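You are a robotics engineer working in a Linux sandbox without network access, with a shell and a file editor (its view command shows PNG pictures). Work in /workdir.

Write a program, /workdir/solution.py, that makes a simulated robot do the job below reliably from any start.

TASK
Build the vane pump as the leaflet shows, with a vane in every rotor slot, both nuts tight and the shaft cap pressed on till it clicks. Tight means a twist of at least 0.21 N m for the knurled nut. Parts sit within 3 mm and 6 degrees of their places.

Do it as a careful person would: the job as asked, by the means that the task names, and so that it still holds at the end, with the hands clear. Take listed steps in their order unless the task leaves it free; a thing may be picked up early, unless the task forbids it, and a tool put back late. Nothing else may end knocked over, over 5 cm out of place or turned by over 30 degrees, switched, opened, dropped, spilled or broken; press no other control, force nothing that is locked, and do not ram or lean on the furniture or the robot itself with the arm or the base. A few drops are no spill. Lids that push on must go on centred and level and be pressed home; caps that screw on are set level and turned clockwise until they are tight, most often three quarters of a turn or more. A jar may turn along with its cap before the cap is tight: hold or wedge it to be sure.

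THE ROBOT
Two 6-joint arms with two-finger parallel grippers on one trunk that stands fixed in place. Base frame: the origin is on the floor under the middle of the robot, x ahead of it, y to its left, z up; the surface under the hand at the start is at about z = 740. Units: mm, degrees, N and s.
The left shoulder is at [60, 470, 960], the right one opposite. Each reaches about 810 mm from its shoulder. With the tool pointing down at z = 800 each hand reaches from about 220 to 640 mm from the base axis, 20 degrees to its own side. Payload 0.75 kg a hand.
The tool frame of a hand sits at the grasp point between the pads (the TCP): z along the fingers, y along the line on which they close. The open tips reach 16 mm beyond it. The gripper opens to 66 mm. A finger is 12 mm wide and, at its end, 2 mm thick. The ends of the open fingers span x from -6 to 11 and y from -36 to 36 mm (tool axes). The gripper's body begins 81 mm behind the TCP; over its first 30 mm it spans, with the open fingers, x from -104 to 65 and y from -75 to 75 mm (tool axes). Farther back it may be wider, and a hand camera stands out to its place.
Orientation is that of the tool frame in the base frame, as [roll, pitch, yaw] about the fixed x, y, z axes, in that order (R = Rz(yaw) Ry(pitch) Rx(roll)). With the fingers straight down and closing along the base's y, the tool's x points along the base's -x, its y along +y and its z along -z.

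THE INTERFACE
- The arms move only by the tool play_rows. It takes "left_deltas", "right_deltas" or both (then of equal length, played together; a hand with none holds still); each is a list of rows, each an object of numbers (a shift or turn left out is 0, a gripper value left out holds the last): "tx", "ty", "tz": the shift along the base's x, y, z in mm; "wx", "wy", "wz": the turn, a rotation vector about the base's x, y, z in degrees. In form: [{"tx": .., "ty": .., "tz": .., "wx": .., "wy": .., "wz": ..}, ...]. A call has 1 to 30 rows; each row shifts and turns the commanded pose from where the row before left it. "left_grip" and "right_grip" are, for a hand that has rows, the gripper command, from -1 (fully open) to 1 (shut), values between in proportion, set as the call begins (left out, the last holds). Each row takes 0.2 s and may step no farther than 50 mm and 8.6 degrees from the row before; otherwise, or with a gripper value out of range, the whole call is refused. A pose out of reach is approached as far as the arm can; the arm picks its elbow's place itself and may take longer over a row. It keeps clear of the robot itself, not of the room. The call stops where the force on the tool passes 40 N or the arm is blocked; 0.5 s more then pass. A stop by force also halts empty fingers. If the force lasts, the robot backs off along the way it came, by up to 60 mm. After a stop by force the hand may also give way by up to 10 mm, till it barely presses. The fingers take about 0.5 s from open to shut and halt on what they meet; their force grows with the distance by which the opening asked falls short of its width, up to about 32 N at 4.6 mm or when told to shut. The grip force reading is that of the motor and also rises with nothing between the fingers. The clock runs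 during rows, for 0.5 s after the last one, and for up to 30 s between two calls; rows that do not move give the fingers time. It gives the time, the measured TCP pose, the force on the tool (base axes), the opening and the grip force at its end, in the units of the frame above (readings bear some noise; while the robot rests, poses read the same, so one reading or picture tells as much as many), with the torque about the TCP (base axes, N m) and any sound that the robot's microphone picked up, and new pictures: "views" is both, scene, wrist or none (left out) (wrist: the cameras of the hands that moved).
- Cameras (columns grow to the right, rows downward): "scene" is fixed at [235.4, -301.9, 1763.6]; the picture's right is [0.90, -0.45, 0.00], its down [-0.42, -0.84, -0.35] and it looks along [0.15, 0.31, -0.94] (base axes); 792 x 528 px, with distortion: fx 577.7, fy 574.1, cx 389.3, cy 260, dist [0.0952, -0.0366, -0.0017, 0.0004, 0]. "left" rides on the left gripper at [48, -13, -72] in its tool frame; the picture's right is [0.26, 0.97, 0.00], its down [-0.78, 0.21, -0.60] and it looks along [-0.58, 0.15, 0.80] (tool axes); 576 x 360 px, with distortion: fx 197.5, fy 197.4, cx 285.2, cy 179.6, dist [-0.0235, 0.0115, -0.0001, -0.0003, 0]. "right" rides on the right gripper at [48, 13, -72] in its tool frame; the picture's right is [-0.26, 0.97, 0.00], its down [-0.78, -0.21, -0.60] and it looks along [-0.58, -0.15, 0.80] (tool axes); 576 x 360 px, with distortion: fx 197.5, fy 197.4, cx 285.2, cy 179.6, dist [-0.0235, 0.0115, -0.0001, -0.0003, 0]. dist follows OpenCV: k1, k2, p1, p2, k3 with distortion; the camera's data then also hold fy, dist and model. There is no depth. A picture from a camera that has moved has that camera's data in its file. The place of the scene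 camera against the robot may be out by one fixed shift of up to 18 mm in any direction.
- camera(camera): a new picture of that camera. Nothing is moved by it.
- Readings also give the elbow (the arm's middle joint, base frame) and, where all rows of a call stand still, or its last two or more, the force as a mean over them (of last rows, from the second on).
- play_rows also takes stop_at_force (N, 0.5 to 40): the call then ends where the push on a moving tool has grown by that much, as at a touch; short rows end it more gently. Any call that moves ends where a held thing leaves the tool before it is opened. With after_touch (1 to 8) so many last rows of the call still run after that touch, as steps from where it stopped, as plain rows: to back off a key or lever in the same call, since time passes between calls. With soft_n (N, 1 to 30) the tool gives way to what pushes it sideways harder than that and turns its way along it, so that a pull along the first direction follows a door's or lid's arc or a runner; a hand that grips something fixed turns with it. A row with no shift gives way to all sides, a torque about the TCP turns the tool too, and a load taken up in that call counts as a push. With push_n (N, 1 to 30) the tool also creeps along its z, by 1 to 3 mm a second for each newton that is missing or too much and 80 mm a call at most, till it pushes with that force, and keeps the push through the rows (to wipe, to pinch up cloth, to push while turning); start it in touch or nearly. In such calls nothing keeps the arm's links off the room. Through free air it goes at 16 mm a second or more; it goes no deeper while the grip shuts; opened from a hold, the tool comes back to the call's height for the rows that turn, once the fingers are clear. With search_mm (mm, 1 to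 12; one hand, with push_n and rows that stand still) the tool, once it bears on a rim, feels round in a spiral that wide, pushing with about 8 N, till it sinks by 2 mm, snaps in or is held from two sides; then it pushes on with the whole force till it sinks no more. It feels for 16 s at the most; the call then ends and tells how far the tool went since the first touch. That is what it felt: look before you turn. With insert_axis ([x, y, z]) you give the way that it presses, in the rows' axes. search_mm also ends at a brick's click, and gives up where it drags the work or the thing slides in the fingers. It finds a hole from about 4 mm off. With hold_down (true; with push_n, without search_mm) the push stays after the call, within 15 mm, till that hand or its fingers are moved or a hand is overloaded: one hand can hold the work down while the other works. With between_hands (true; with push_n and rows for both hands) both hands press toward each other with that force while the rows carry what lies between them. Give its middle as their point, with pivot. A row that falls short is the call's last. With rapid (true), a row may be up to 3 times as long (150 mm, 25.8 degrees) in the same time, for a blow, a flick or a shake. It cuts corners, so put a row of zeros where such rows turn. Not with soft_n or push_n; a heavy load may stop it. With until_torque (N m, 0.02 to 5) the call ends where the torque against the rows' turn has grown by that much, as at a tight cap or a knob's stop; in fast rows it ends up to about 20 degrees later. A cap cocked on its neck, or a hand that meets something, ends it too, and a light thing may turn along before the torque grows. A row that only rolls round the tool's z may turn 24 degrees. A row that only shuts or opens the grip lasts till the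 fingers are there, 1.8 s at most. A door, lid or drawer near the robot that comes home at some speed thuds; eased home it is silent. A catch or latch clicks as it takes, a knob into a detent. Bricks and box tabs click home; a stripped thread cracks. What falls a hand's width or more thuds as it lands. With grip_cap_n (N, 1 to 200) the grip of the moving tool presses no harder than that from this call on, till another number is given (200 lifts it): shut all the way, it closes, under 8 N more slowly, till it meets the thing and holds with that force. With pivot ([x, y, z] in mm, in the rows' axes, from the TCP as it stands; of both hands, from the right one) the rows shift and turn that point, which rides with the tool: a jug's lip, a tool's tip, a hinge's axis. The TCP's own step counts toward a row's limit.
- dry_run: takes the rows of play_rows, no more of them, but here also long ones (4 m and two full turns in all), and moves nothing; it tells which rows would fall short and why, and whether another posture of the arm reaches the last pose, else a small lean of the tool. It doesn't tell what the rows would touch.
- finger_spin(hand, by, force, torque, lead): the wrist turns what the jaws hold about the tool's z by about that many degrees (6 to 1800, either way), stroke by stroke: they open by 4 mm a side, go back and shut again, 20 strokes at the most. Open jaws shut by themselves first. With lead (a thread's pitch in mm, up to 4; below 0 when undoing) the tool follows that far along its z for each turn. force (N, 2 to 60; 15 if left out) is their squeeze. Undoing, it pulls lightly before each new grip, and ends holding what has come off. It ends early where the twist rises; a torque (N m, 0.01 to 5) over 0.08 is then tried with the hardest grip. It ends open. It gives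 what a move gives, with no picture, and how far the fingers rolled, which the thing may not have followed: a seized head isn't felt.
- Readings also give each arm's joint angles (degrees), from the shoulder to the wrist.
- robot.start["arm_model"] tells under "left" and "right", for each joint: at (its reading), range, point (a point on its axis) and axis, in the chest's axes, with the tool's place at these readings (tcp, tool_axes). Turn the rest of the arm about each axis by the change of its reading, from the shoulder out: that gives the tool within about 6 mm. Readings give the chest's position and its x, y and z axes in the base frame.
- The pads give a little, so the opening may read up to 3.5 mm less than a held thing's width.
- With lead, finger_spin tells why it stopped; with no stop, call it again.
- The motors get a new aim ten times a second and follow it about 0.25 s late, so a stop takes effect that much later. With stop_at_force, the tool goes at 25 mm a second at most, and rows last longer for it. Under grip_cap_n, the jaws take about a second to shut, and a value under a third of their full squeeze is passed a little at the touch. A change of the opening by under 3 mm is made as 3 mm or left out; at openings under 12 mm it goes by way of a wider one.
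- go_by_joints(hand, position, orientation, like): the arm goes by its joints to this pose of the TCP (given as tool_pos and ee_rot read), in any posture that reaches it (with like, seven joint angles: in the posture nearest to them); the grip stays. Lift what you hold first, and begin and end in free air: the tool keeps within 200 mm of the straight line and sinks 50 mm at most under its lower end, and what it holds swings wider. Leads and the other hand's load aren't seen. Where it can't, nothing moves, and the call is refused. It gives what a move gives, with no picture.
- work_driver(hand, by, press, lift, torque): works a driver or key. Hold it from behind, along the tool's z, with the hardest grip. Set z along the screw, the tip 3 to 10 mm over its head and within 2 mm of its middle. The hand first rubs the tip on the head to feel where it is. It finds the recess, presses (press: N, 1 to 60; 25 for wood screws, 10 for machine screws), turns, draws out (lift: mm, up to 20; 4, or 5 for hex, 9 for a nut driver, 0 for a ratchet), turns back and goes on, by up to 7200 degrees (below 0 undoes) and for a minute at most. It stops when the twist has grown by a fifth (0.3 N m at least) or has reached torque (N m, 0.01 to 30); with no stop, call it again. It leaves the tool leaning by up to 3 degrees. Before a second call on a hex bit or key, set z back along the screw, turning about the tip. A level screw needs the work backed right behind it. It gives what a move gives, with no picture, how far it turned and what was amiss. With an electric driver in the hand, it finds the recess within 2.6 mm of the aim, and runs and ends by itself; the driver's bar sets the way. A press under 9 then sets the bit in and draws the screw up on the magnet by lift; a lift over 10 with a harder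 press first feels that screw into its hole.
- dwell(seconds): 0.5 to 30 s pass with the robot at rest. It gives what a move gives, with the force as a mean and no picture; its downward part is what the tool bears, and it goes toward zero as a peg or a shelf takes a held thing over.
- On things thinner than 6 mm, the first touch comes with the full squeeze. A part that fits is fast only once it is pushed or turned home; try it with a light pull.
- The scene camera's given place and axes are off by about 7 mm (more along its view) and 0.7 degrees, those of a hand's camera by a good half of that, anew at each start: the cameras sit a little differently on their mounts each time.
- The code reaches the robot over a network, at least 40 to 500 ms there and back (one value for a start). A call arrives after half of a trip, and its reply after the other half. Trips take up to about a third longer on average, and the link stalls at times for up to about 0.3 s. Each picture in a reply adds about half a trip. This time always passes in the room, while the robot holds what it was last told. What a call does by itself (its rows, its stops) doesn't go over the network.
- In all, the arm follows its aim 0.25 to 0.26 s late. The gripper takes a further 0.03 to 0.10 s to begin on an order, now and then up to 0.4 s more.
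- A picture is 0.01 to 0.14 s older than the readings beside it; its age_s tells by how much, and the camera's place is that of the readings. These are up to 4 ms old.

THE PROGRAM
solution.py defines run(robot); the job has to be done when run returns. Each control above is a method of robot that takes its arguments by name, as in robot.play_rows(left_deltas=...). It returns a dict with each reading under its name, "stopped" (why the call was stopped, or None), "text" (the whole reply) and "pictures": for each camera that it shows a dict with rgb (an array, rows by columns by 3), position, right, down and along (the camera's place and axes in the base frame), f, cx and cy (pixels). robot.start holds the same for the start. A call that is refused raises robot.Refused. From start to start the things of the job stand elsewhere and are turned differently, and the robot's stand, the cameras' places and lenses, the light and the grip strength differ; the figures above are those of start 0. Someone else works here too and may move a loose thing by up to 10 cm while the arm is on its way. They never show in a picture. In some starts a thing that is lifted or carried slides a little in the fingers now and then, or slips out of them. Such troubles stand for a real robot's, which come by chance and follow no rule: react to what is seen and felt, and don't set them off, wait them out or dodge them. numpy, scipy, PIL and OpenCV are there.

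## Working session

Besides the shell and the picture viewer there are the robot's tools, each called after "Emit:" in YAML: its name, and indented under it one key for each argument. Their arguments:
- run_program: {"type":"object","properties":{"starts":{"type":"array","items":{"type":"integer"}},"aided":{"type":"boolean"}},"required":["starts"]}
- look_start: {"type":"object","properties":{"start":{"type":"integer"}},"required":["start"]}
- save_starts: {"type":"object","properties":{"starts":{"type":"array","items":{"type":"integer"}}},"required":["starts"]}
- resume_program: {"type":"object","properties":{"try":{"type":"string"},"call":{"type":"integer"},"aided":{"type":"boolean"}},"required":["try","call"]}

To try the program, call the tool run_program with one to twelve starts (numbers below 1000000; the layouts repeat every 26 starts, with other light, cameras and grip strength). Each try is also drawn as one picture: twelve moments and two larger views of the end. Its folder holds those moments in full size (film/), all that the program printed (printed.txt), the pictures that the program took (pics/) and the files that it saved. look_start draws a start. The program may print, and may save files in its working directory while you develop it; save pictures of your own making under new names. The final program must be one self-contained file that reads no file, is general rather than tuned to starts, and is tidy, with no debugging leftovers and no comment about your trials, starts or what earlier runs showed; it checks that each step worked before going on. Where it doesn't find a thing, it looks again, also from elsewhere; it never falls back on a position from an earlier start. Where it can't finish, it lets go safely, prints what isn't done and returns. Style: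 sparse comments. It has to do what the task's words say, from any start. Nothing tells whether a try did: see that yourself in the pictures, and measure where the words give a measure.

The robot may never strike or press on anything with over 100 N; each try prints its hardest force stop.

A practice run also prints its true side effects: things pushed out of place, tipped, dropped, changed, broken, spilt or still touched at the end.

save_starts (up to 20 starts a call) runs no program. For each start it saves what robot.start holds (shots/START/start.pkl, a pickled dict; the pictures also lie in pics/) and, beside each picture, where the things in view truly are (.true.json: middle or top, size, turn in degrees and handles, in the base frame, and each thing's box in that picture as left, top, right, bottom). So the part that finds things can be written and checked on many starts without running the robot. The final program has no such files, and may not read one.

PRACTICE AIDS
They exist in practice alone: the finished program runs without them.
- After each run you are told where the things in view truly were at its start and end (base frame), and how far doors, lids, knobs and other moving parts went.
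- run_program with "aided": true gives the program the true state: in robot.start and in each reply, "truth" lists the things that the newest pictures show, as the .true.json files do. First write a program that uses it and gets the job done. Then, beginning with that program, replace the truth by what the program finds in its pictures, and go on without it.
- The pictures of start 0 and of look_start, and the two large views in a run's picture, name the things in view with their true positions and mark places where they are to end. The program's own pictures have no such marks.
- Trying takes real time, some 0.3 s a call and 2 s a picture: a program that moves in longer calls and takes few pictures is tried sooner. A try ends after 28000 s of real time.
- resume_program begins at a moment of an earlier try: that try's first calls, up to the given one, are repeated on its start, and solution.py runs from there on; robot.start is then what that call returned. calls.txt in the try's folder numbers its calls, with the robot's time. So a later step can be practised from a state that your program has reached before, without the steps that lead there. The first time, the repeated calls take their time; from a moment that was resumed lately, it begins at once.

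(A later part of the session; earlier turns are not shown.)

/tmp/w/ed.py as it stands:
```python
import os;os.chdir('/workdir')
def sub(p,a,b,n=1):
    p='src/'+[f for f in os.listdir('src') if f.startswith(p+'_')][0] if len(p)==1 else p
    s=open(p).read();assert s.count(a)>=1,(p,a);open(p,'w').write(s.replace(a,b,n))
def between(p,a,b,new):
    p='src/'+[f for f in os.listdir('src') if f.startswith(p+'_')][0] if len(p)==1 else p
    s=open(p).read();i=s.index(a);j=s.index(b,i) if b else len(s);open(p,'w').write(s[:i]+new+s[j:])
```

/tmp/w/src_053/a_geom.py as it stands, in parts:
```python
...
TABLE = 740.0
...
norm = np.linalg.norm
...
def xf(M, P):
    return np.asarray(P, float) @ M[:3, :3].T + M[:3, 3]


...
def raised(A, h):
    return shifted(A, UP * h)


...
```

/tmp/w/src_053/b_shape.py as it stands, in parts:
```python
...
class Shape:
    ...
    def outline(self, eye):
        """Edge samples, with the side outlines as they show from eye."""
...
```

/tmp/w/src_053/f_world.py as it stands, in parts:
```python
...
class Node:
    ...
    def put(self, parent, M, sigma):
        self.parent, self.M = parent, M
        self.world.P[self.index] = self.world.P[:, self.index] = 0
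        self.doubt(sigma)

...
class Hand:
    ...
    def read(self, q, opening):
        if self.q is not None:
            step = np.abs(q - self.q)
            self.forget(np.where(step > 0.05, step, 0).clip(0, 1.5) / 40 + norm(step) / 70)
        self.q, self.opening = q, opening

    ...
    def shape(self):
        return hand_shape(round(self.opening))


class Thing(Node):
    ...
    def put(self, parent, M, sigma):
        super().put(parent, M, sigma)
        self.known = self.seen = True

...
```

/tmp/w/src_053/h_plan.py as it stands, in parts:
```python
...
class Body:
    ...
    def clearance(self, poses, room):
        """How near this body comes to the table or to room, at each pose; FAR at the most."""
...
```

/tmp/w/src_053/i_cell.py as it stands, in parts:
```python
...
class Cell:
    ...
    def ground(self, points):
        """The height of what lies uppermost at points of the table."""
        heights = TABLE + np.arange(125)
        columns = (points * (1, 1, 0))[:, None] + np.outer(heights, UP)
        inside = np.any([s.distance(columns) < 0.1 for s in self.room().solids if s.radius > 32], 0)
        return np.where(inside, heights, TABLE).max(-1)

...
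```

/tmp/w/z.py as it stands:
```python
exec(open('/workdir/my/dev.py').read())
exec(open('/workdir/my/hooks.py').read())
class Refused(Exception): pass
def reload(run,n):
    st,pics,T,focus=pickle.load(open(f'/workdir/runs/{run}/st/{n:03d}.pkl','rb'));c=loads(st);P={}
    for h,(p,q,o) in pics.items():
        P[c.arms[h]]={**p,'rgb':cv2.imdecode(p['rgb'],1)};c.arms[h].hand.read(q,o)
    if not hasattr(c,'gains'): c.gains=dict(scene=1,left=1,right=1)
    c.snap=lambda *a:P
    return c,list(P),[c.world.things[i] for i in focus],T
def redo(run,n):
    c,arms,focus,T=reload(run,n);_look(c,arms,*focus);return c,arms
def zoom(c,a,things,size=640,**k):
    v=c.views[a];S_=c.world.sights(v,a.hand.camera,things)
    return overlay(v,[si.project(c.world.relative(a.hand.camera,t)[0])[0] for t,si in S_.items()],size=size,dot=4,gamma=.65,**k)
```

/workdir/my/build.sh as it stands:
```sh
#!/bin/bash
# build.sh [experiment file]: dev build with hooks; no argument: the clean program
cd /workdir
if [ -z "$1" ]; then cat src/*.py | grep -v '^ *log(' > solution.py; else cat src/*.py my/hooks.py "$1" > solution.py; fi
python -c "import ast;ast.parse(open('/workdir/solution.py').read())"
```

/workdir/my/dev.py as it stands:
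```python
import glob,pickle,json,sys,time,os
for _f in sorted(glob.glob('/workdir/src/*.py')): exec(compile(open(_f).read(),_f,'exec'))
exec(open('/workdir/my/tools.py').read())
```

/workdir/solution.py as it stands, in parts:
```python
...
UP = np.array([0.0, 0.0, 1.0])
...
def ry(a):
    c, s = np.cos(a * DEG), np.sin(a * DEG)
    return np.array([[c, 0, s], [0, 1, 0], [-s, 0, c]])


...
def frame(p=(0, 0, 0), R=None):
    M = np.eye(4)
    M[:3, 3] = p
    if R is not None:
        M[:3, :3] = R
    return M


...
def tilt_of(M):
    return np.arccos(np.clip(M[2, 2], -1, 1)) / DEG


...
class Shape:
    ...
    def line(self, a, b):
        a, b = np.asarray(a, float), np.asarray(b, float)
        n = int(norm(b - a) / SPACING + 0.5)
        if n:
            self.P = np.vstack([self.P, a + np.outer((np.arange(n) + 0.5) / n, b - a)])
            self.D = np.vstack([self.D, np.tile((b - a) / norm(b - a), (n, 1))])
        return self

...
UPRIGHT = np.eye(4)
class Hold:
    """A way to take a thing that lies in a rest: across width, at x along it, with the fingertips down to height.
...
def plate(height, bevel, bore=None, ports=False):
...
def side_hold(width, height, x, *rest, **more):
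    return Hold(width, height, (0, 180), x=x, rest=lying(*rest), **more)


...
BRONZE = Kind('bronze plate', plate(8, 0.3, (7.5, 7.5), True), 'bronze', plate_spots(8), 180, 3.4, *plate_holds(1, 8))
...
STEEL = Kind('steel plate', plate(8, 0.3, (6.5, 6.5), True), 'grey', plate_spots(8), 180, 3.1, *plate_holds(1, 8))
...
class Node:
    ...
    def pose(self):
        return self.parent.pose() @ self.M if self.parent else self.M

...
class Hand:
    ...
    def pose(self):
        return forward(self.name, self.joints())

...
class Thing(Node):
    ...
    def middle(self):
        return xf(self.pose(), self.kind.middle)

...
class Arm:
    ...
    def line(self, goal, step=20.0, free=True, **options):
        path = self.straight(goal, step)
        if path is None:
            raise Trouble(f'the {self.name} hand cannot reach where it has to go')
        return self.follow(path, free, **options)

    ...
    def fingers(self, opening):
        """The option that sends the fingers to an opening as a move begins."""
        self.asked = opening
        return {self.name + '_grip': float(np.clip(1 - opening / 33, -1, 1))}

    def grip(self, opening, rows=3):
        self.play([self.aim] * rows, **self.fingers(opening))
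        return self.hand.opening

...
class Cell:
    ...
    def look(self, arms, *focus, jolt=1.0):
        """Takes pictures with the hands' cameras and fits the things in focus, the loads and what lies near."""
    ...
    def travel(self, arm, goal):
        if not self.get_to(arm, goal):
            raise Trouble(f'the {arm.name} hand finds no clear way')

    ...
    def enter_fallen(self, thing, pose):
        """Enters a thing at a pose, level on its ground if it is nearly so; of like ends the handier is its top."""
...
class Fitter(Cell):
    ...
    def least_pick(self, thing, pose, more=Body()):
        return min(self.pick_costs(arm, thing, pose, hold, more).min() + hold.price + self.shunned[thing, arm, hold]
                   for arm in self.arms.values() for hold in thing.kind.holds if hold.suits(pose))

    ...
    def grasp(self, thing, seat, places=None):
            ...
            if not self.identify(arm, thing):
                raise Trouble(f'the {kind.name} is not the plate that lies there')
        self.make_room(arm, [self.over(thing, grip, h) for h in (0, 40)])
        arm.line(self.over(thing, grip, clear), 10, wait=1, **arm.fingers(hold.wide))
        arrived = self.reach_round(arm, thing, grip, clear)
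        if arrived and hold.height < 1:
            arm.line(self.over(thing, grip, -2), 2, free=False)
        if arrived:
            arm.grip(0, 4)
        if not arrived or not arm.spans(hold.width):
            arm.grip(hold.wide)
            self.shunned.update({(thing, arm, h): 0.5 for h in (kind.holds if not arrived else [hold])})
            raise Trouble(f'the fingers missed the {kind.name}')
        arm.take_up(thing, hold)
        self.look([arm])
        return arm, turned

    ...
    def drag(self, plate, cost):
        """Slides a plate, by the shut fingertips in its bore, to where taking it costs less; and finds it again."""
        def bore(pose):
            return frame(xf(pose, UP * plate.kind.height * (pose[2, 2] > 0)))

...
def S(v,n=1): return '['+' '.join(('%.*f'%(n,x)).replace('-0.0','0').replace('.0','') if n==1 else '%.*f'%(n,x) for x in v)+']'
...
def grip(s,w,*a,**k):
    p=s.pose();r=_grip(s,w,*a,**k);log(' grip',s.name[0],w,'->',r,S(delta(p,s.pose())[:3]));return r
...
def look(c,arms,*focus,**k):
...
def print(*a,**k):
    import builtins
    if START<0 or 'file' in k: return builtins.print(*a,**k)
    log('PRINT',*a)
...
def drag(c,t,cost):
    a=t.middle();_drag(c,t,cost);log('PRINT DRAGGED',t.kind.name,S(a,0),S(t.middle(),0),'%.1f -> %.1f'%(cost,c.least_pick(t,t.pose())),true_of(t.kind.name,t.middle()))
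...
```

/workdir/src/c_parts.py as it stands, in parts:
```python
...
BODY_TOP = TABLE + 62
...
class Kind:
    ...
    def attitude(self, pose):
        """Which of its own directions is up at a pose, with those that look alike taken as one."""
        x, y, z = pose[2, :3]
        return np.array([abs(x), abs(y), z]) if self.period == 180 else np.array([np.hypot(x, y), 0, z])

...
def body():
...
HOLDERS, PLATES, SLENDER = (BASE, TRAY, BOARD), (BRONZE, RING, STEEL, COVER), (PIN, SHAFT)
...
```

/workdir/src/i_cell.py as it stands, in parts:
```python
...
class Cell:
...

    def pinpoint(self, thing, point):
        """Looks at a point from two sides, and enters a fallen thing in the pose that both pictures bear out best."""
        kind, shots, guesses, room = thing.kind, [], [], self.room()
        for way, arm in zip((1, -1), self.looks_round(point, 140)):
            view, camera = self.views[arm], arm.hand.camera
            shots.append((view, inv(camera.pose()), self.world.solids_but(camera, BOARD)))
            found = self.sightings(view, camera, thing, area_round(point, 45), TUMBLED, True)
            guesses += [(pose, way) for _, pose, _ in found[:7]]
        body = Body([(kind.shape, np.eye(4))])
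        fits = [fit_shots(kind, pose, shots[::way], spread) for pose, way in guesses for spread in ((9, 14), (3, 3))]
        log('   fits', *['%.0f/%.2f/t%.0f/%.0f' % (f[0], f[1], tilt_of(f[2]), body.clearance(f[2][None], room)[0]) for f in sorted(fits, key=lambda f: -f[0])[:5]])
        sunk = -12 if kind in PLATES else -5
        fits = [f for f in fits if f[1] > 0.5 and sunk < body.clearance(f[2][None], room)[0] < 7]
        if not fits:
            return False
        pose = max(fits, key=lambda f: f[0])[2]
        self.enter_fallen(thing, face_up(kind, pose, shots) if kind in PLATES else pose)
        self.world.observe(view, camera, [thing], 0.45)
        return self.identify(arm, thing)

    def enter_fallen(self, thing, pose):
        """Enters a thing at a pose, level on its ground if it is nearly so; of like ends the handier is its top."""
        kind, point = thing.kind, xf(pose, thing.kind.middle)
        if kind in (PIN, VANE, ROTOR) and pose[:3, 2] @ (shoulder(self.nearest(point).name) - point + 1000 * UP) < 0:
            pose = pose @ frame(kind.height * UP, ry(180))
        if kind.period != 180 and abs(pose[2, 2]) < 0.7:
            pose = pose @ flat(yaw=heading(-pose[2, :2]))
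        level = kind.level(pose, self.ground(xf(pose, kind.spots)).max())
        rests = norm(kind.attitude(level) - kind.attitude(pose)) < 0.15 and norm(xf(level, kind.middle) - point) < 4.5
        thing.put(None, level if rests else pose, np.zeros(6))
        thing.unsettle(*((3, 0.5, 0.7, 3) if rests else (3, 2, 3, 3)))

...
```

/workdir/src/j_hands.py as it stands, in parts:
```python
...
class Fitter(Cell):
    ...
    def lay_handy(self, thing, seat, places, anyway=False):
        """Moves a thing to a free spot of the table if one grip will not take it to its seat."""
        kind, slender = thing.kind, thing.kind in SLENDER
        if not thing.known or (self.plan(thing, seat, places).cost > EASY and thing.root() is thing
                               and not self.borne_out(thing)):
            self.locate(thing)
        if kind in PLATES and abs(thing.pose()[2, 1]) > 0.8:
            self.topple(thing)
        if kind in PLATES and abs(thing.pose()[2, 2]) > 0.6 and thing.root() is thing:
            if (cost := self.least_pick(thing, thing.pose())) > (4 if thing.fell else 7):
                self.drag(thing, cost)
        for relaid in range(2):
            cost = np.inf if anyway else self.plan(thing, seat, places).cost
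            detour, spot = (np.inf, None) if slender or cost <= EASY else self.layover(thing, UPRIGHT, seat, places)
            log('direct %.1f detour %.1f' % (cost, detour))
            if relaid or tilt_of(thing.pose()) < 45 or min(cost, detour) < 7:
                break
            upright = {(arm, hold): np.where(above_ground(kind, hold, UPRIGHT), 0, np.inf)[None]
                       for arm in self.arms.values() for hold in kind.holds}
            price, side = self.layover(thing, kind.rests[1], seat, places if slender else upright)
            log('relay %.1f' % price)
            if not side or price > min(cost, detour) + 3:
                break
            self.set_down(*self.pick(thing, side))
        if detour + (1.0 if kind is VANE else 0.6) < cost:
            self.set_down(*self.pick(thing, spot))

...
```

```bash
cd /workdir; grep -vE ' mv | grip |look|TEXT' runs/054_start233/log.txt | awk '$1>350' | cut -c1-170 | head -40; echo; grep -n -m1 -B22 STOPPED runs/054_start233/log.txt | cut -c1-200; echo; grep -vE ' mv | grip |look|TEXT' runs/054_start225/log.txt | awk '$1>685' | cut -c1-170 | head -50
```

```text
 350.1 PRINT PICKED steel plate x 0.0 t0 TRUE [590 205 797] yaw -71 tilt 1
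 353.1 PRINT TOSS steel plate [480 -53 938]
 356.3 PRINT steel plate: tossed
 365.8    in [0.25 0.25 0.25 0.24 0.23 0.22 0.23 0.22 0.20 0.23 0.20 0.21]
 371.6    in [0.10 0.11 0.12 0.12 0.11 0.10 0.09 0.12 0.15 0.18 0.21 0.22]
 374.6    try [482 -51 801] 0.41
 390.1    fits 50/0.50/t1/-1 48/0.49/t2/-1 48/0.49/t2/-1 47/0.48/t2/-1 47/0.49/t1/-1
 390.1    identify ring 0.57 steel 0.62 cover 0.43
 390.1 PRINT FOUND True [483 -51 798] t0 TRUE [688 -234 744] yaw 129 tilt 0
 390.1 drag inf -> inf [483 -51 798] None
 390.1 PRINT DRAGGED steel plate [483 -51 798] [483 -51 798] inf -> 0.4 TRUE [688 -234 744] yaw 129 tilt 0
 390.1 direct 0.5 detour inf
 400.9    identify ring 0.53 steel 0.58 cover 0.42
 414.5 STOPPED play_rows stopped in row 6 (right hand): the force on the tool passed its limit at 57 N (the readings are from after the stop); the commanded pose is now t
 422.4 STOPPED play_rows stopped in row 21 (right hand): the force on the tool passed its limit at 48 N (the readings are from after the stop); the commanded pose is now 
 425.1 STOPPED play_rows stopped in row 6 (right hand): the force on the tool passed its limit at 58 N (the readings are from after the stop); the commanded pose is now t
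 435.1 STOPPED play_rows stopped in row 5 (right hand): the force on the tool passed its limit at 58 N (the readings are from after the stop); the commanded pose is now t
 445.1 STOPPED play_rows stopped in row 6 (right hand): the force on the tool passed its limit at 58 N (the readings are from after the stop); the commanded pose is now t
 452.6 PRINT steel plate: the steel plate is stuck
 467.3    try [478 -46 798] 0.39
 485.1    fits 59/0.49/t3/-2 59/0.49/t3/-2 56/0.52/t1/-1 20/0.16/t104/1 20/0.14/t104/-1
 485.1    identify ring 0.49 steel 0.51 cover 0.48
 485.1 PRINT FOUND True [482 -52 799] t0 TRUE [688 -234 744] yaw 129 tilt 0
 485.1 direct 1.2 detour inf
 503.9    identify ring 0.53 steel 0.56 cover 0.47
 519.1 STOPPED play_rows stopped in row 6 (right hand): the force on the tool passed its limit at 56 N (the readings are from after the stop); the commanded pose is now t
 528.9 STOPPED play_rows stopped in row 5 (right hand): the force on the tool passed its limit at 58 N (the readings are from after the stop); the commanded pose is now t
 536.9 STOPPED play_rows stopped in row 21 (right hand): the force on the tool passed its limit at 47 N (the readings are from after the stop); the commanded pose is now 
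 539.7 STOPPED play_rows stopped in row 7 (right hand): the force on the tool passed its limit at 58 N (the readings are from after the stop); the commanded pose is now t
 547.5 STOPPED play_rows stopped in row 20 (right hand): the force on the tool passed its limit at 47 N (the readings are from after the stop); the commanded pose is now 
 550.2 STOPPED play_rows stopped in row 6 (right hand): the force on the tool passed its limit at 61 N (the readings are from after the stop); the commanded pose is now t
 557.6 PRINT steel plate: the steel plate is stuck
 564.8    try [483 -52 799] 0.34
 579.3    fits 58/0.53/t0/-1 58/0.53/t1/-0 58/0.53/t0/-1 58/0.52/t1/-0 7/0.35/t22/-15
 579.3    identify ring 0.58 steel 0.60 cover 0.52
 579.3 PRINT FOUND True [482 -52 799] t0 TRUE [688 -234 744] yaw 129 tilt 0
 588.2    identify ring 0.57 steel 0.60 cover 0.45
 588.2 direct 1.4 detour 2.7
 615.0    identify ring 0.20 steel 0.66 cover 0.23
 630.2 STOPPED play_rows stopped in row 12 (left hand): the force on the tool passed its limit at 40 N (the readings are from after the stop); the commanded pose is now t

204- 374.6    try [482 -51 801] 0.41
205- 380.2  mv r 5  [446 -74 895] miss [-0.4 -0.4 0] 0.2 Fz -2
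206- 381.1 look 51 r[1.2 0 1.6] 
207- 389.2  mv r 17  [494 -66 864] miss [-0.2 0 1] 0.4 Fz 2
208- 390.1 look 52 r[0.4 1.4 1.5] 
209- 390.1    fits 50/0.50/t1/-1 48/0.49/t2/-1 48/0.49/t2/-1 47/0.48/t2/-1 47/0.49/t1/-1
210- 390.1    identify ring 0.57 steel 0.62 cover 0.43
211- 390.1 PRINT FOUND True [483 -51 798] t0 TRUE [688 -234 744] yaw 129 tilt 0
212- 390.1 drag inf -> inf [483 -51 798] None
213- 390.1 PRINT DRAGGED steel plate [483 -51 798] [483 -51 798] inf -> 0.4 TRUE [688 -234 744] yaw 129 tilt 0
214- 390.1 direct 0.5 detour inf
215- 400.0  mv r 2  [483 -75 865] miss [1.2 -1.3 -0.8] 0.2 Fz -2
216- 400.9 look 53 r[0.1 0.4 0.3] steel:0.57/181
217- 400.9    identify ring 0.53 steel 0.58 cover 0.42
218- 404.0  mv r 5  [483 -53 827] miss [1.4 -0.1 1.2] 0.3 Fz 2
219- 404.9 look 54 r[0.4 -0.3 1.6] steel:0.51/236
220- 406.5  mv r 2  [483 -53 824] miss [0.6 -0.1 1] 0.2 Fz 3
221- 407.6  mv r 2 c [483 -53 815] miss [-0.1 -0.3 1] 0.2 Fz 3
222- 408.4 look 55 r[0.3 0.4 0.6] steel:0.47/270
223- 409.6  mv r 1 c [483 -53 815] miss [0.1 -0.4 -1.4] 0.1 Fz 2
224- 411.3  grip r 0 -> 57.8 [0.1 0.1 -0.1]
225- 412.2 look 56 r[-0.1 0 0.6] steel:0.47/262 held [5.6 0.2 17.6] t0.4 inB [0.3 0.1 -7.5 0.3]
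226: 414.5 STOPPED play_rows stopped in row 6 (right hand): the force on the tool passed its limit at 57 N (the readings are from after the stop); the commanded pose is now the measured one

 685.8 PRINT TOSS cover [538 46 896]
 689.1 PRINT cover: tossed
 693.2    try [495 60 794] 0.39
 710.3    fits 22/0.47/t1/-4 17/0.46/t1/-3 -4/0.15/t89/-5 -11/0.15/t87/-5 -17/0.25/t77/-17
 710.3    try [521 14 817] 0.35
 724.2    fits 46/0.51/t1/-2 44/0.51/t1/-2 -3/0.35/t158/-6 -3/0.30/t173/-17 -7/0.31/t89/-2
 724.2    identify ring 0.56 steel 0.84 cover 0.57
 724.2    try [481 44 782] 0.33
 742.2    fits 16/0.44/t4/-6 15/0.43/t4/-6 0/0.00/t96/-6 -6/0.15/t150/-6 -11/0.31/t50/-17
 751.9    try [539 44 833] 0.42
 769.3    fits 21/0.43/t1/-2 21/0.43/t1/-2 -7/0.15/t177/-17 -13/0.10/t115/-17 -15/0.25/t162/-18
 769.3    try [512 108 801] 0.34
 782.7    fits -36/0.06/t124/-12 -43/0.14/t105/-10 -44/0.21/t87/-6 -49/0.16/t93/-7 -52/0.15/t93/-7
 782.7    try [469 29 772] 0.34
 794.7    fits 0/0.00/t101/-6 0/0.00/t45/-3 -0/0.36/t92/-6 -13/0.18/t95/-10 -17/0.10/t96/1
 809.6    try [282 158 745] 0.91
 827.2    fits 84/0.55/t3/-8 84/0.55/t3/-8 82/0.59/t179/-11 81/0.59/t179/-11 81/0.56/t0/-6
 827.2    holes 1.55 0.84
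 827.2    holes 0.77 0.82
 827.2    holes 1.34 0.82
 827.2    identify ring 0.52 steel 0.91 cover 0.67
 827.2    try [667 229 747] 0.81
 845.3    fits 160/0.88/t179/1 160/0.89/t179/1 160/0.89/t179/1 160/0.88/t179/1 160/0.89/t179/1
 845.3    holes 0.83 -0.77
 845.3    holes 0.95 -0.77
 845.3    holes 1.41 -0.77
 845.3    identify ring 0.62 steel 0.67 cover 0.93
 845.3 PRINT FOUND True [665 228 749] t179 TRUE [671 232 749] yaw 100 tilt 180
 852.3    identify ring 0.63 steel 0.67 cover 0.94
 852.3 direct inf detour inf
 852.3 relay 3.7
 859.8    identify ring 0.55 steel 0.62 cover 0.89
 859.8 PRINT cover: no hand can take the cover to its place
 865.6    try [666 227 750] 0.86
 876.7    fits 159/0.88/t179/1 159/0.88/t179/1 159/0.89/t179/1 159/0.88/t179/1 159/0.88/t179/1
 876.7    holes 1.36 -0.77
 876.7    holes 1.04 -0.76
 876.7    holes 1.36 -0.76
 876.7    identify ring 0.61 steel 0.67 cover 0.92
 876.7 PRINT FOUND True [665 228 749] t179 TRUE [671 232 749] yaw 100 tilt 180
 883.7    identify ring 0.63 steel 0.67 cover 0.94
 883.7 direct inf detour inf
 883.7 relay 3.8
 891.3    identify ring 0.55 steel 0.62 cover 0.89
 891.3 PRINT cover: no hand can take the cover to its place
 894.8    try [666 227 750] 0.87
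 905.6    fits 158/0.88/t179/1 158/0.88/t179/0 158/0.88/t179/1 158/0.88/t179/0 158/0.88/t179/1
 905.6    holes 0.91 -0.77
 905.6    holes 0.88 -0.77
 905.6    holes 1.37 -0.77
```

```bash
cd /workdir; export OMP_NUM_THREADS=1; cat > /tmp/w/e2.py <<'E'
exec(open('/tmp/w/ed.py').read())
sub('i','''        fits = [f for f in fits if f[1] > 0.5 and sunk < body.clearance(f[2][None], room)[0] < 7]
''','''        fits = [f for f in fits if f[1] > 0.5 and sunk < body.clearance(f[2][None], room)[0] < 7
                and not self.is_stack_top(kind, f[2])]
''')
sub('i','''    def pinpoint(self, thing, point):
''','''    def is_stack_top(self, kind, pose):
        """Whether what looks like a plate at a pose is the top of the pump itself, which has the same outline."""
        top = np.median(self.ground(xf(pose, kind.spots)))
        return kind in PLATES and top > max(xf(pose, kind.middle)[2] - 1, BODY_TOP - 10)

    def pinpoint(self, thing, point):
''')
sub('i','''        rests = norm(kind.attitude(level) - kind.attitude(pose)) < 0.15 and norm(xf(level, kind.middle) - point) < 4.5
        thing.put(None, level if rests else pose, np.zeros(6))
''','''        rise, sunk = xf(level, kind.middle)[2] - point[2], TABLE - xf(pose, kind.shape.skin)[:, 2].min()
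        rests = norm(kind.attitude(level) - kind.attitude(pose)) < 0.15 and -4.5 < rise < 4.5 + max(sunk, 0)
        thing.put(None, level if rests else raised(pose, max(sunk, 0)), np.zeros(6))
''')
sub('j','> (4 if thing.fell else 7)','> (3 if thing.fell else 7)')
E
python /tmp/w/e2.py; ls runs/054_start228/st | wc -l; grep -E 'look|fits|FOUND' runs/054_start228/log.txt | awk '$1>120 && $1<190' | cut -c1-160; grep -n 'def observe' -A45 src/f_world.py; grep -n 'def unsettle' -A12 src/f_world.py
```

```text
81
 130.8 look 12 r[-2.1 2.7 -2.1] 
 140.6 look 13 r[-1.9 3.1 -3.7] 
 144.2 look 14 r[0 0.4 -0.3] 
 144.2    fits 197/0.90/t2/-8 197/0.90/t2/-8 197/0.89/t2/-8 197/0.90/t2/-8 197/0.90/t2/-8
 144.2 PRINT FOUND True [572 -19 738] t1 TRUE [576 -27 744] yaw -92 tilt 0
 150.7 look 15 r[0.3 -0.2 -0.1] bronze:0.91/186
 167.4 look 16 r[0.4 -1.1 0.6] 
 177.2 look 17 r[-1.8 2.2 -2.4] 
 181.2 look 18 r[0.2 0.4 0.1] 
 181.2    fits 198/0.90/t2/-8 198/0.90/t2/-8 198/0.90/t2/-8 198/0.90/t2/-8 174/0.84/t179/-7
 181.2 PRINT FOUND True [572 -19 738] t1 TRUE [576 -27 744] yaw -92 tilt 0
 188.1 look 19 r[0.2 -0.1 -0.3] bronze:0.91/188
216:    def observe(self, view, camera, group, least, *wideners, possible=lambda pose: True):
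217-        """Fits a group to a view. If it fits poorly, each widener makes room for a clearly better, possible fit."""
218-        found = self.match(view, camera, group)
219-        for widen in wideners:
220-            if found and found[1] < least + 0.15:
221-                before = self.P.copy()
222-                widen()
223-                wider = self.match(view, camera, group)
224-                if (wider and wider[1] > max(found[1], least + 0.03) + max(0.12, 2 / wider[2])
225-                        and possible(camera.pose() @ wider[0])):
226-                    found = wider
227-                else:
228-                    self.P[:] = before
229-        if found and found[1] > least:
230-            self.accept(view, camera, group, found[0])
231-        return bool(found) and found[1] > least
232-
233-    def group(self, lead):
234-        return [lead] + [t for t in self.known() if t is not lead and t.root() is lead]
235-
236-    def calibrate(self, view, hand):
237-        """Finds where a hand's camera sits from the outline of its fingers."""
238-        shape, view.faint = hand_shape(round(hand.opening, 1)), 5.0
239-        M, A = self.relative(hand.camera, hand)
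240-        keep = view.shows(xf(M, shape.P))
241-        sight = Sight(view, shape.P[keep], shape.D[keep], np.ones(keep.sum()))
242-        cov = A @ self.P @ A.T
243-        wide = min(max(2 * sight.blur(M, cov), 2), 14)
244-        poses = [sight.settle(M, M, cov, np.geomspace(spread, 1.2, 14)) for spread in (wide, wide / 2)]
245-        M = max(poses + [sight.search(M, cov)[0]], key=sight.score)
246-        if sight.score(M) < 0.68:
247-            return False
248-        self.absorb(hand.camera, hand, M, lambda: {hand: sight})
249-        return True
250-
251-    def candidates(self, view, camera, kind, rest, area, count):
252-        """Poses, turned about the vertical from rest, where the picture has the kind's colour: (value, pose)."""
253-        spots, skin = xf(rest, kind.spots), xf(rest, kind.shape.skin)
254-        spots = spots[spots[:, 2] < TABLE + 30] if kind is LEAFLET else spots
255-        level, spots = spots[:, 2].mean(), spots[:, :2]
256-        step = float(np.clip(kind.radius / 14, 1.5, 5))
257-        pad = norm(skin[:, :2], axis=1).max() + 14
258-        x, y = np.meshgrid(np.arange(area[0] - pad, area[1] + pad, step), np.arange(area[2] - pad, area[3] + pad, step))
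259-        points, eye = np.stack([x, y, 0 * x + level], -1), camera.pose()[:3, 3]
260-        C = xf(inv(camera.pose()), points)
261-        like = np.where(view.shows(C), view.sample(view.likeness(kind.colour), C), 0.25).astype(np.float32)
111:    def unsettle(self, across, height, tilt, yaw):
112-        self.doubt(lying_doubt(self.pose(), across, height, tilt, yaw * self.oriented()))
113-
114-    def solids(self, M=np.eye(4)):
115-        M = M @ self.pose()
116-        return [s.at(M) for s in self.kind.shape.solids]
117-
118-
119-class World:
120-    """Poses of hands, cameras and things, kept in one Kalman filter that is fed with edges."""
121-
122-    def __init__(self):
123-        self.P, self.nodes, self.used, self.things = np.zeros((STATES, STATES)), [], 0, []
```

```bash
cd /workdir; export OMP_NUM_THREADS=1; cat > /tmp/w/d3.py <<'E'
exec(open('/tmp/w/z.py').read())
log=lambda *a:print(*a)
for run,n in (('054_start224',52),('054_start233',53)):
    c=reload(run,n)[0];P=c.steel.pose();c.steel.known=False
    print(run,S(P[:3,3],0),[c.is_stack_top(STEEL,raised(P,z)) for z in (0,3,6,8,10)])
c=reload('054_start228',15)[0];t=c.bronze;P=t.pose();print(S(t.middle()),S(c.base.middle()))
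t.known=False;print(c.is_stack_top(BRONZE,P));c.enter_fallen(t,P);print(S(t.middle()),tilt_of(t.pose()))
a=c.arms['right'];c.look([a],t);print(S(t.middle()),t.score,S(c.base.middle()))
k=c.least_pick(t,t.pose());print(k)
c.make_room=lambda *a:1/0
try: c.drag(t,k)
except ZeroDivisionError: pass
E
python /tmp/w/d3.py; my/build.sh; awk 'length>120' solution.py | head; grep -n 'log(' solution.py; python - <<'E'
import ast,builtins,re
s=open('/workdir/solution.py').read();t=ast.parse(s)
defs={n.name for n in ast.walk(t) if isinstance(n,(ast.FunctionDef,ast.ClassDef))}
for d in sorted(defs):
    if len(re.findall(r'\b'+d+r'\b',s))<2 and not d.startswith('__'): print('unused',d)
E
diff /tmp/w/sol_053.py solution.py
```

```text
054_start224 [477 60 794] [np.True_, np.True_, np.False_, np.False_, np.False_]
054_start233 [483 -51 794] [np.True_, np.True_, np.False_, np.False_, np.False_]
[572.5 -19 737.6] [480.7 -99.3 801.8]
False
[572.5 -19 744] 0.0
440:# Colours as middle and spread of log(red / green), log(blue / green) and log(green).
485:    """log(red / green), log(blue / green) and log(green) of each pixel, and which pixels show the green table."""
486:    r, g, b = cv2.split(np.log(cv2.GaussianBlur(np.float32(rgb), (0, 0), 0.7) + 4))
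393c393,394
<     """Across the width of a plate that lies upright, stands on an end or lies upside down."""
---
>     """Across the width of a plate that lies upright, stands on an end or lies upside down; last, off its middle."""
>     faces = ((low, UPRIGHT), (low + boss, frame(UP * height, ry(180))))
395c396,397
<             Hold(58, low + boss, spare=True, rest=frame(UP * height, ry(180))))
---
>             Hold(58, low + boss, spare=True, rest=faces[1][1]),
>             *(Hold(58, z, (0, 180), x=22, price=1.8, spare=True, rest=rest) for z, rest in faces))
1835a1838,1842
>     def is_stack_top(self, kind, pose):
>         """Whether what looks like a plate at a pose is the top of the pump itself, which has the same outline."""
>         top = np.median(self.ground(xf(pose, kind.spots)))
>         return kind in PLATES and top > max(xf(pose, kind.middle)[2] - 1, BODY_TOP - 10)
> 
1847c1854,1855
<         fits = [f for f in fits if f[1] > 0.5 and sunk < body.clearance(f[2][None], room)[0] < 7]
---
>         fits = [f for f in fits if f[1] > 0.5 and sunk < body.clearance(f[2][None], room)[0] < 7
>                 and not self.is_stack_top(kind, f[2])]
1863,1864c1871,1873
<         rests = norm(kind.attitude(level) - kind.attitude(pose)) < 0.15 and norm(xf(level, kind.middle) - point) < 4.5
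<         thing.put(None, level if rests else pose, np.zeros(6))
---
>         rise, sunk = xf(level, kind.middle)[2] - point[2], TABLE - xf(pose, kind.shape.skin)[:, 2].min()
>         rests = norm(kind.attitude(level) - kind.attitude(pose)) < 0.15 and -4.5 < rise < 4.5 + max(sunk, 0)
>         thing.put(None, level if rests else raised(pose, max(sunk, 0)), np.zeros(6))
2016a2026,2029
>     def least_pick(self, thing, pose, more=Body()):
>         return min(self.pick_costs(arm, thing, pose, hold, more).min() + hold.price + self.shunned[thing, arm, hold]
>                    for arm in self.arms.values() for hold in thing.kind.holds if hold.suits(pose))
> 
2189a2203,2242
>     def slides(self, plate):
>         """Poses on the table that a plate can be slid to in a straight line, with their costs, the cheapest first."""
>         pose, room, slides = plate.pose(), self.room(plate), []
>         body = Body([(plate.kind.shape, raised(pose, 3))])
>         for azimuth in range(0, 360, 20):
>             shifts = np.outer(range(0, 161, 10), rz(azimuth)[:, 0])
>             gaps = body.clearance(np.array([frame(shift) for shift in shifts]), room)
>             for shift in shifts[np.minimum.accumulate(gaps > min(gaps[0], 3) - 2)][4::3]:
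>                 end = plate.kind.level(shifted(pose, shift), TABLE)
>                 slides.append((self.least_pick(plate, end) + norm(shift) / 200, end))
>         return sorted(slides, key=lambda s: s[0])
> 
>     def drag(self, plate, cost):
>         """Slides a plate, by the shut fingertips in its bore, to where taking it costs less; and finds it again."""
>         def bore(pose):
>             return frame(xf(pose, UP * plate.kind.height * (pose[2, 2] > 0)))
> 
>         hooks, room, best = pinches(SWEEP, -4).reshape(-1, 4, 4), self.room(plate), (cost - 1, None, None, None)
>         for (price, end), arm in itertools.product(self.slides(plate), self.arms.values()):
>             if price < best[0]:
>                 way = np.linspace(bore(plate.pose()), bore(end), 3)[:, None] @ hooks
>                 total = price + pose_costs(arm.name, way, 30 * UP, 0, room, 0, 0).max(0) + np.abs(hooks[:, 2, 0])
>                 best = min(best, (total.min(), arm, hooks[total.argmin()], end), key=lambda b: b[0])
>         _, arm, hook, end = best
>         if not arm:
>             return
>         self.make_room(arm, [bore(plate.pose()) @ hook, bore(end) @ hook])
>         self.travel(arm, raised(bore(plate.pose()) @ hook, 30))
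>         self.look([arm], plate)
>         arm.line(raised(bore(plate.pose()) @ hook, 12), 6, wait=3, **arm.fingers(0))
>         self.look([arm], plate)
>         arm.trim(raised(bore(plate.pose()) @ hook, 9), across=1.2, height=2)
>         for pose in plate.pose(), end:
>             arm.line(bore(pose) @ hook, 4, free=False, push=5)
>         arm.line(raised(arm.pose(), 40), 6, free=False)
>         arm.grip(OPEN)
>         plate.put(None, end, np.zeros(6))
>         plate.fell = True
>         self.locate(plate)
> 
2197a2251,2253
>         if kind in PLATES and abs(thing.pose()[2, 2]) > 0.6 and thing.root() is thing:
>             if (cost := self.least_pick(thing, thing.pose())) > (3 if thing.fell else 7):
>                 self.drag(thing, cost)
2531,2532c2587
<         if thing.known and min(self.pick_costs(arm, thing, thing.pose(), hold, stack).min() + hold.price
<                                for arm in self.arms.values() for hold in thing.kind.holds if hold.suits(UPRIGHT)) > 3:
---
>         if thing.known and self.least_pick(thing, thing.pose(), stack) > 3:
Traceback (most recent call last):
  File "/tmp/w/d3.py", line 8, in <module>
    a=c.arms['right'];c.look([a],t);print(S(t.middle()),t.score,S(c.base.middle()))
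                      ~~~~~~^^^^^^^
  File "<string>", line 72, in look
  File "<string>", line 46, in state
  File "<string>", line 62, in dumps
AttributeError: Can't get local object 'reload.<locals>.<lambda>'
```

```bash
cd /workdir; export OMP_NUM_THREADS=1; cat > /tmp/w/e3.py <<'E'
exec(open('/tmp/w/ed.py').read())
sub('j','''        self.travel(arm, raised(bore(plate.pose()) @ hook, 30))
        self.look([arm], plate)
        arm.line(raised(bore(plate.pose()) @ hook, 12), 6, wait=3, **arm.fingers(0))
''','''        arm.grip(0, 4)
        self.travel(arm, raised(bore(plate.pose()) @ hook, 30))
        self.look([arm], plate)
        arm.line(raised(bore(plate.pose()) @ hook, 12), 6)
''')
sub('c','''    """Across the width of a plate that lies upright, stands on an end or lies upside down; last, off its middle."""
    faces = ((low, UPRIGHT), (low + boss, frame(UP * height, ry(180))))
    return (Hold(58, low), side_hold(58, 41.4, low + 6.6 - height / 2, height, 48, spare=True),
            Hold(58, low + boss, spare=True, rest=faces[1][1]),
            *(Hold(58, z, (0, 180), x=22, price=1.8, spare=True, rest=rest) for z, rest in faces))
''','''    """Across the width of a plate that lies upright, stands on an end or lies upside down; last, off its middle."""
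    upturned = frame(UP * height, ry(180))
    return (Hold(58, low), side_hold(58, 41.4, low + 6.6 - height / 2, height, 48, spare=True),
            Hold(58, low + boss, spare=True, rest=upturned),
            Hold(58, low, (0, 180), x=22, price=1.8, spare=True),
            Hold(58, low + boss, (0, 180), x=22, price=1.8, spare=True, rest=upturned))
''')
E
python /tmp/w/e3.py; sed -i 's/c.look(\[a\],t)/_look(c,[a],t)/' /tmp/w/d3.py; python /tmp/w/d3.py; my/build.sh; awk 'length>120' solution.py | head; cp solution.py /tmp/w/sol_055.py; rm -rf /tmp/w/src_055; cp -r src /tmp/w/src_055; head -30 solution.py
```

```text
054_start224 [477 60 794] [np.True_, np.True_, np.False_, np.False_, np.False_]
054_start233 [483 -51 794] [np.True_, np.True_, np.False_, np.False_, np.False_]
[572.5 -19 737.6] [480.7 -99.3 801.8]
False
[572.5 -19 744] 0.0
[573.5 -20.8 742.4] 0.9018677629144761 [480.6 -99.1 802.3]
inf
drag inf -> inf [574 -21 742] None
"""Builds the vane pump: one hand carries and fits each part while the other watches it."""
import collections
import dataclasses
import functools
import itertools

import cv2
import numpy as np
from scipy.optimize import linear_sum_assignment
from scipy.spatial import ConvexHull
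from scipy.spatial.distance import cdist
from scipy.spatial.transform import Rotation

# ---------------------------------------------------------------- geometry (mm, degrees)

TABLE = 740.0
UP = np.array([0.0, 0.0, 1.0])
DEG = np.pi / 180
norm = np.linalg.norm


def rx(a):
    c, s = np.cos(a * DEG), np.sin(a * DEG)
    return np.array([[1, 0, 0], [0, c, -s], [0, s, c]])


def ry(a):
    c, s = np.cos(a * DEG), np.sin(a * DEG)
    return np.array([[c, 0, s], [0, 1, 0], [-s, 0, c]])
```

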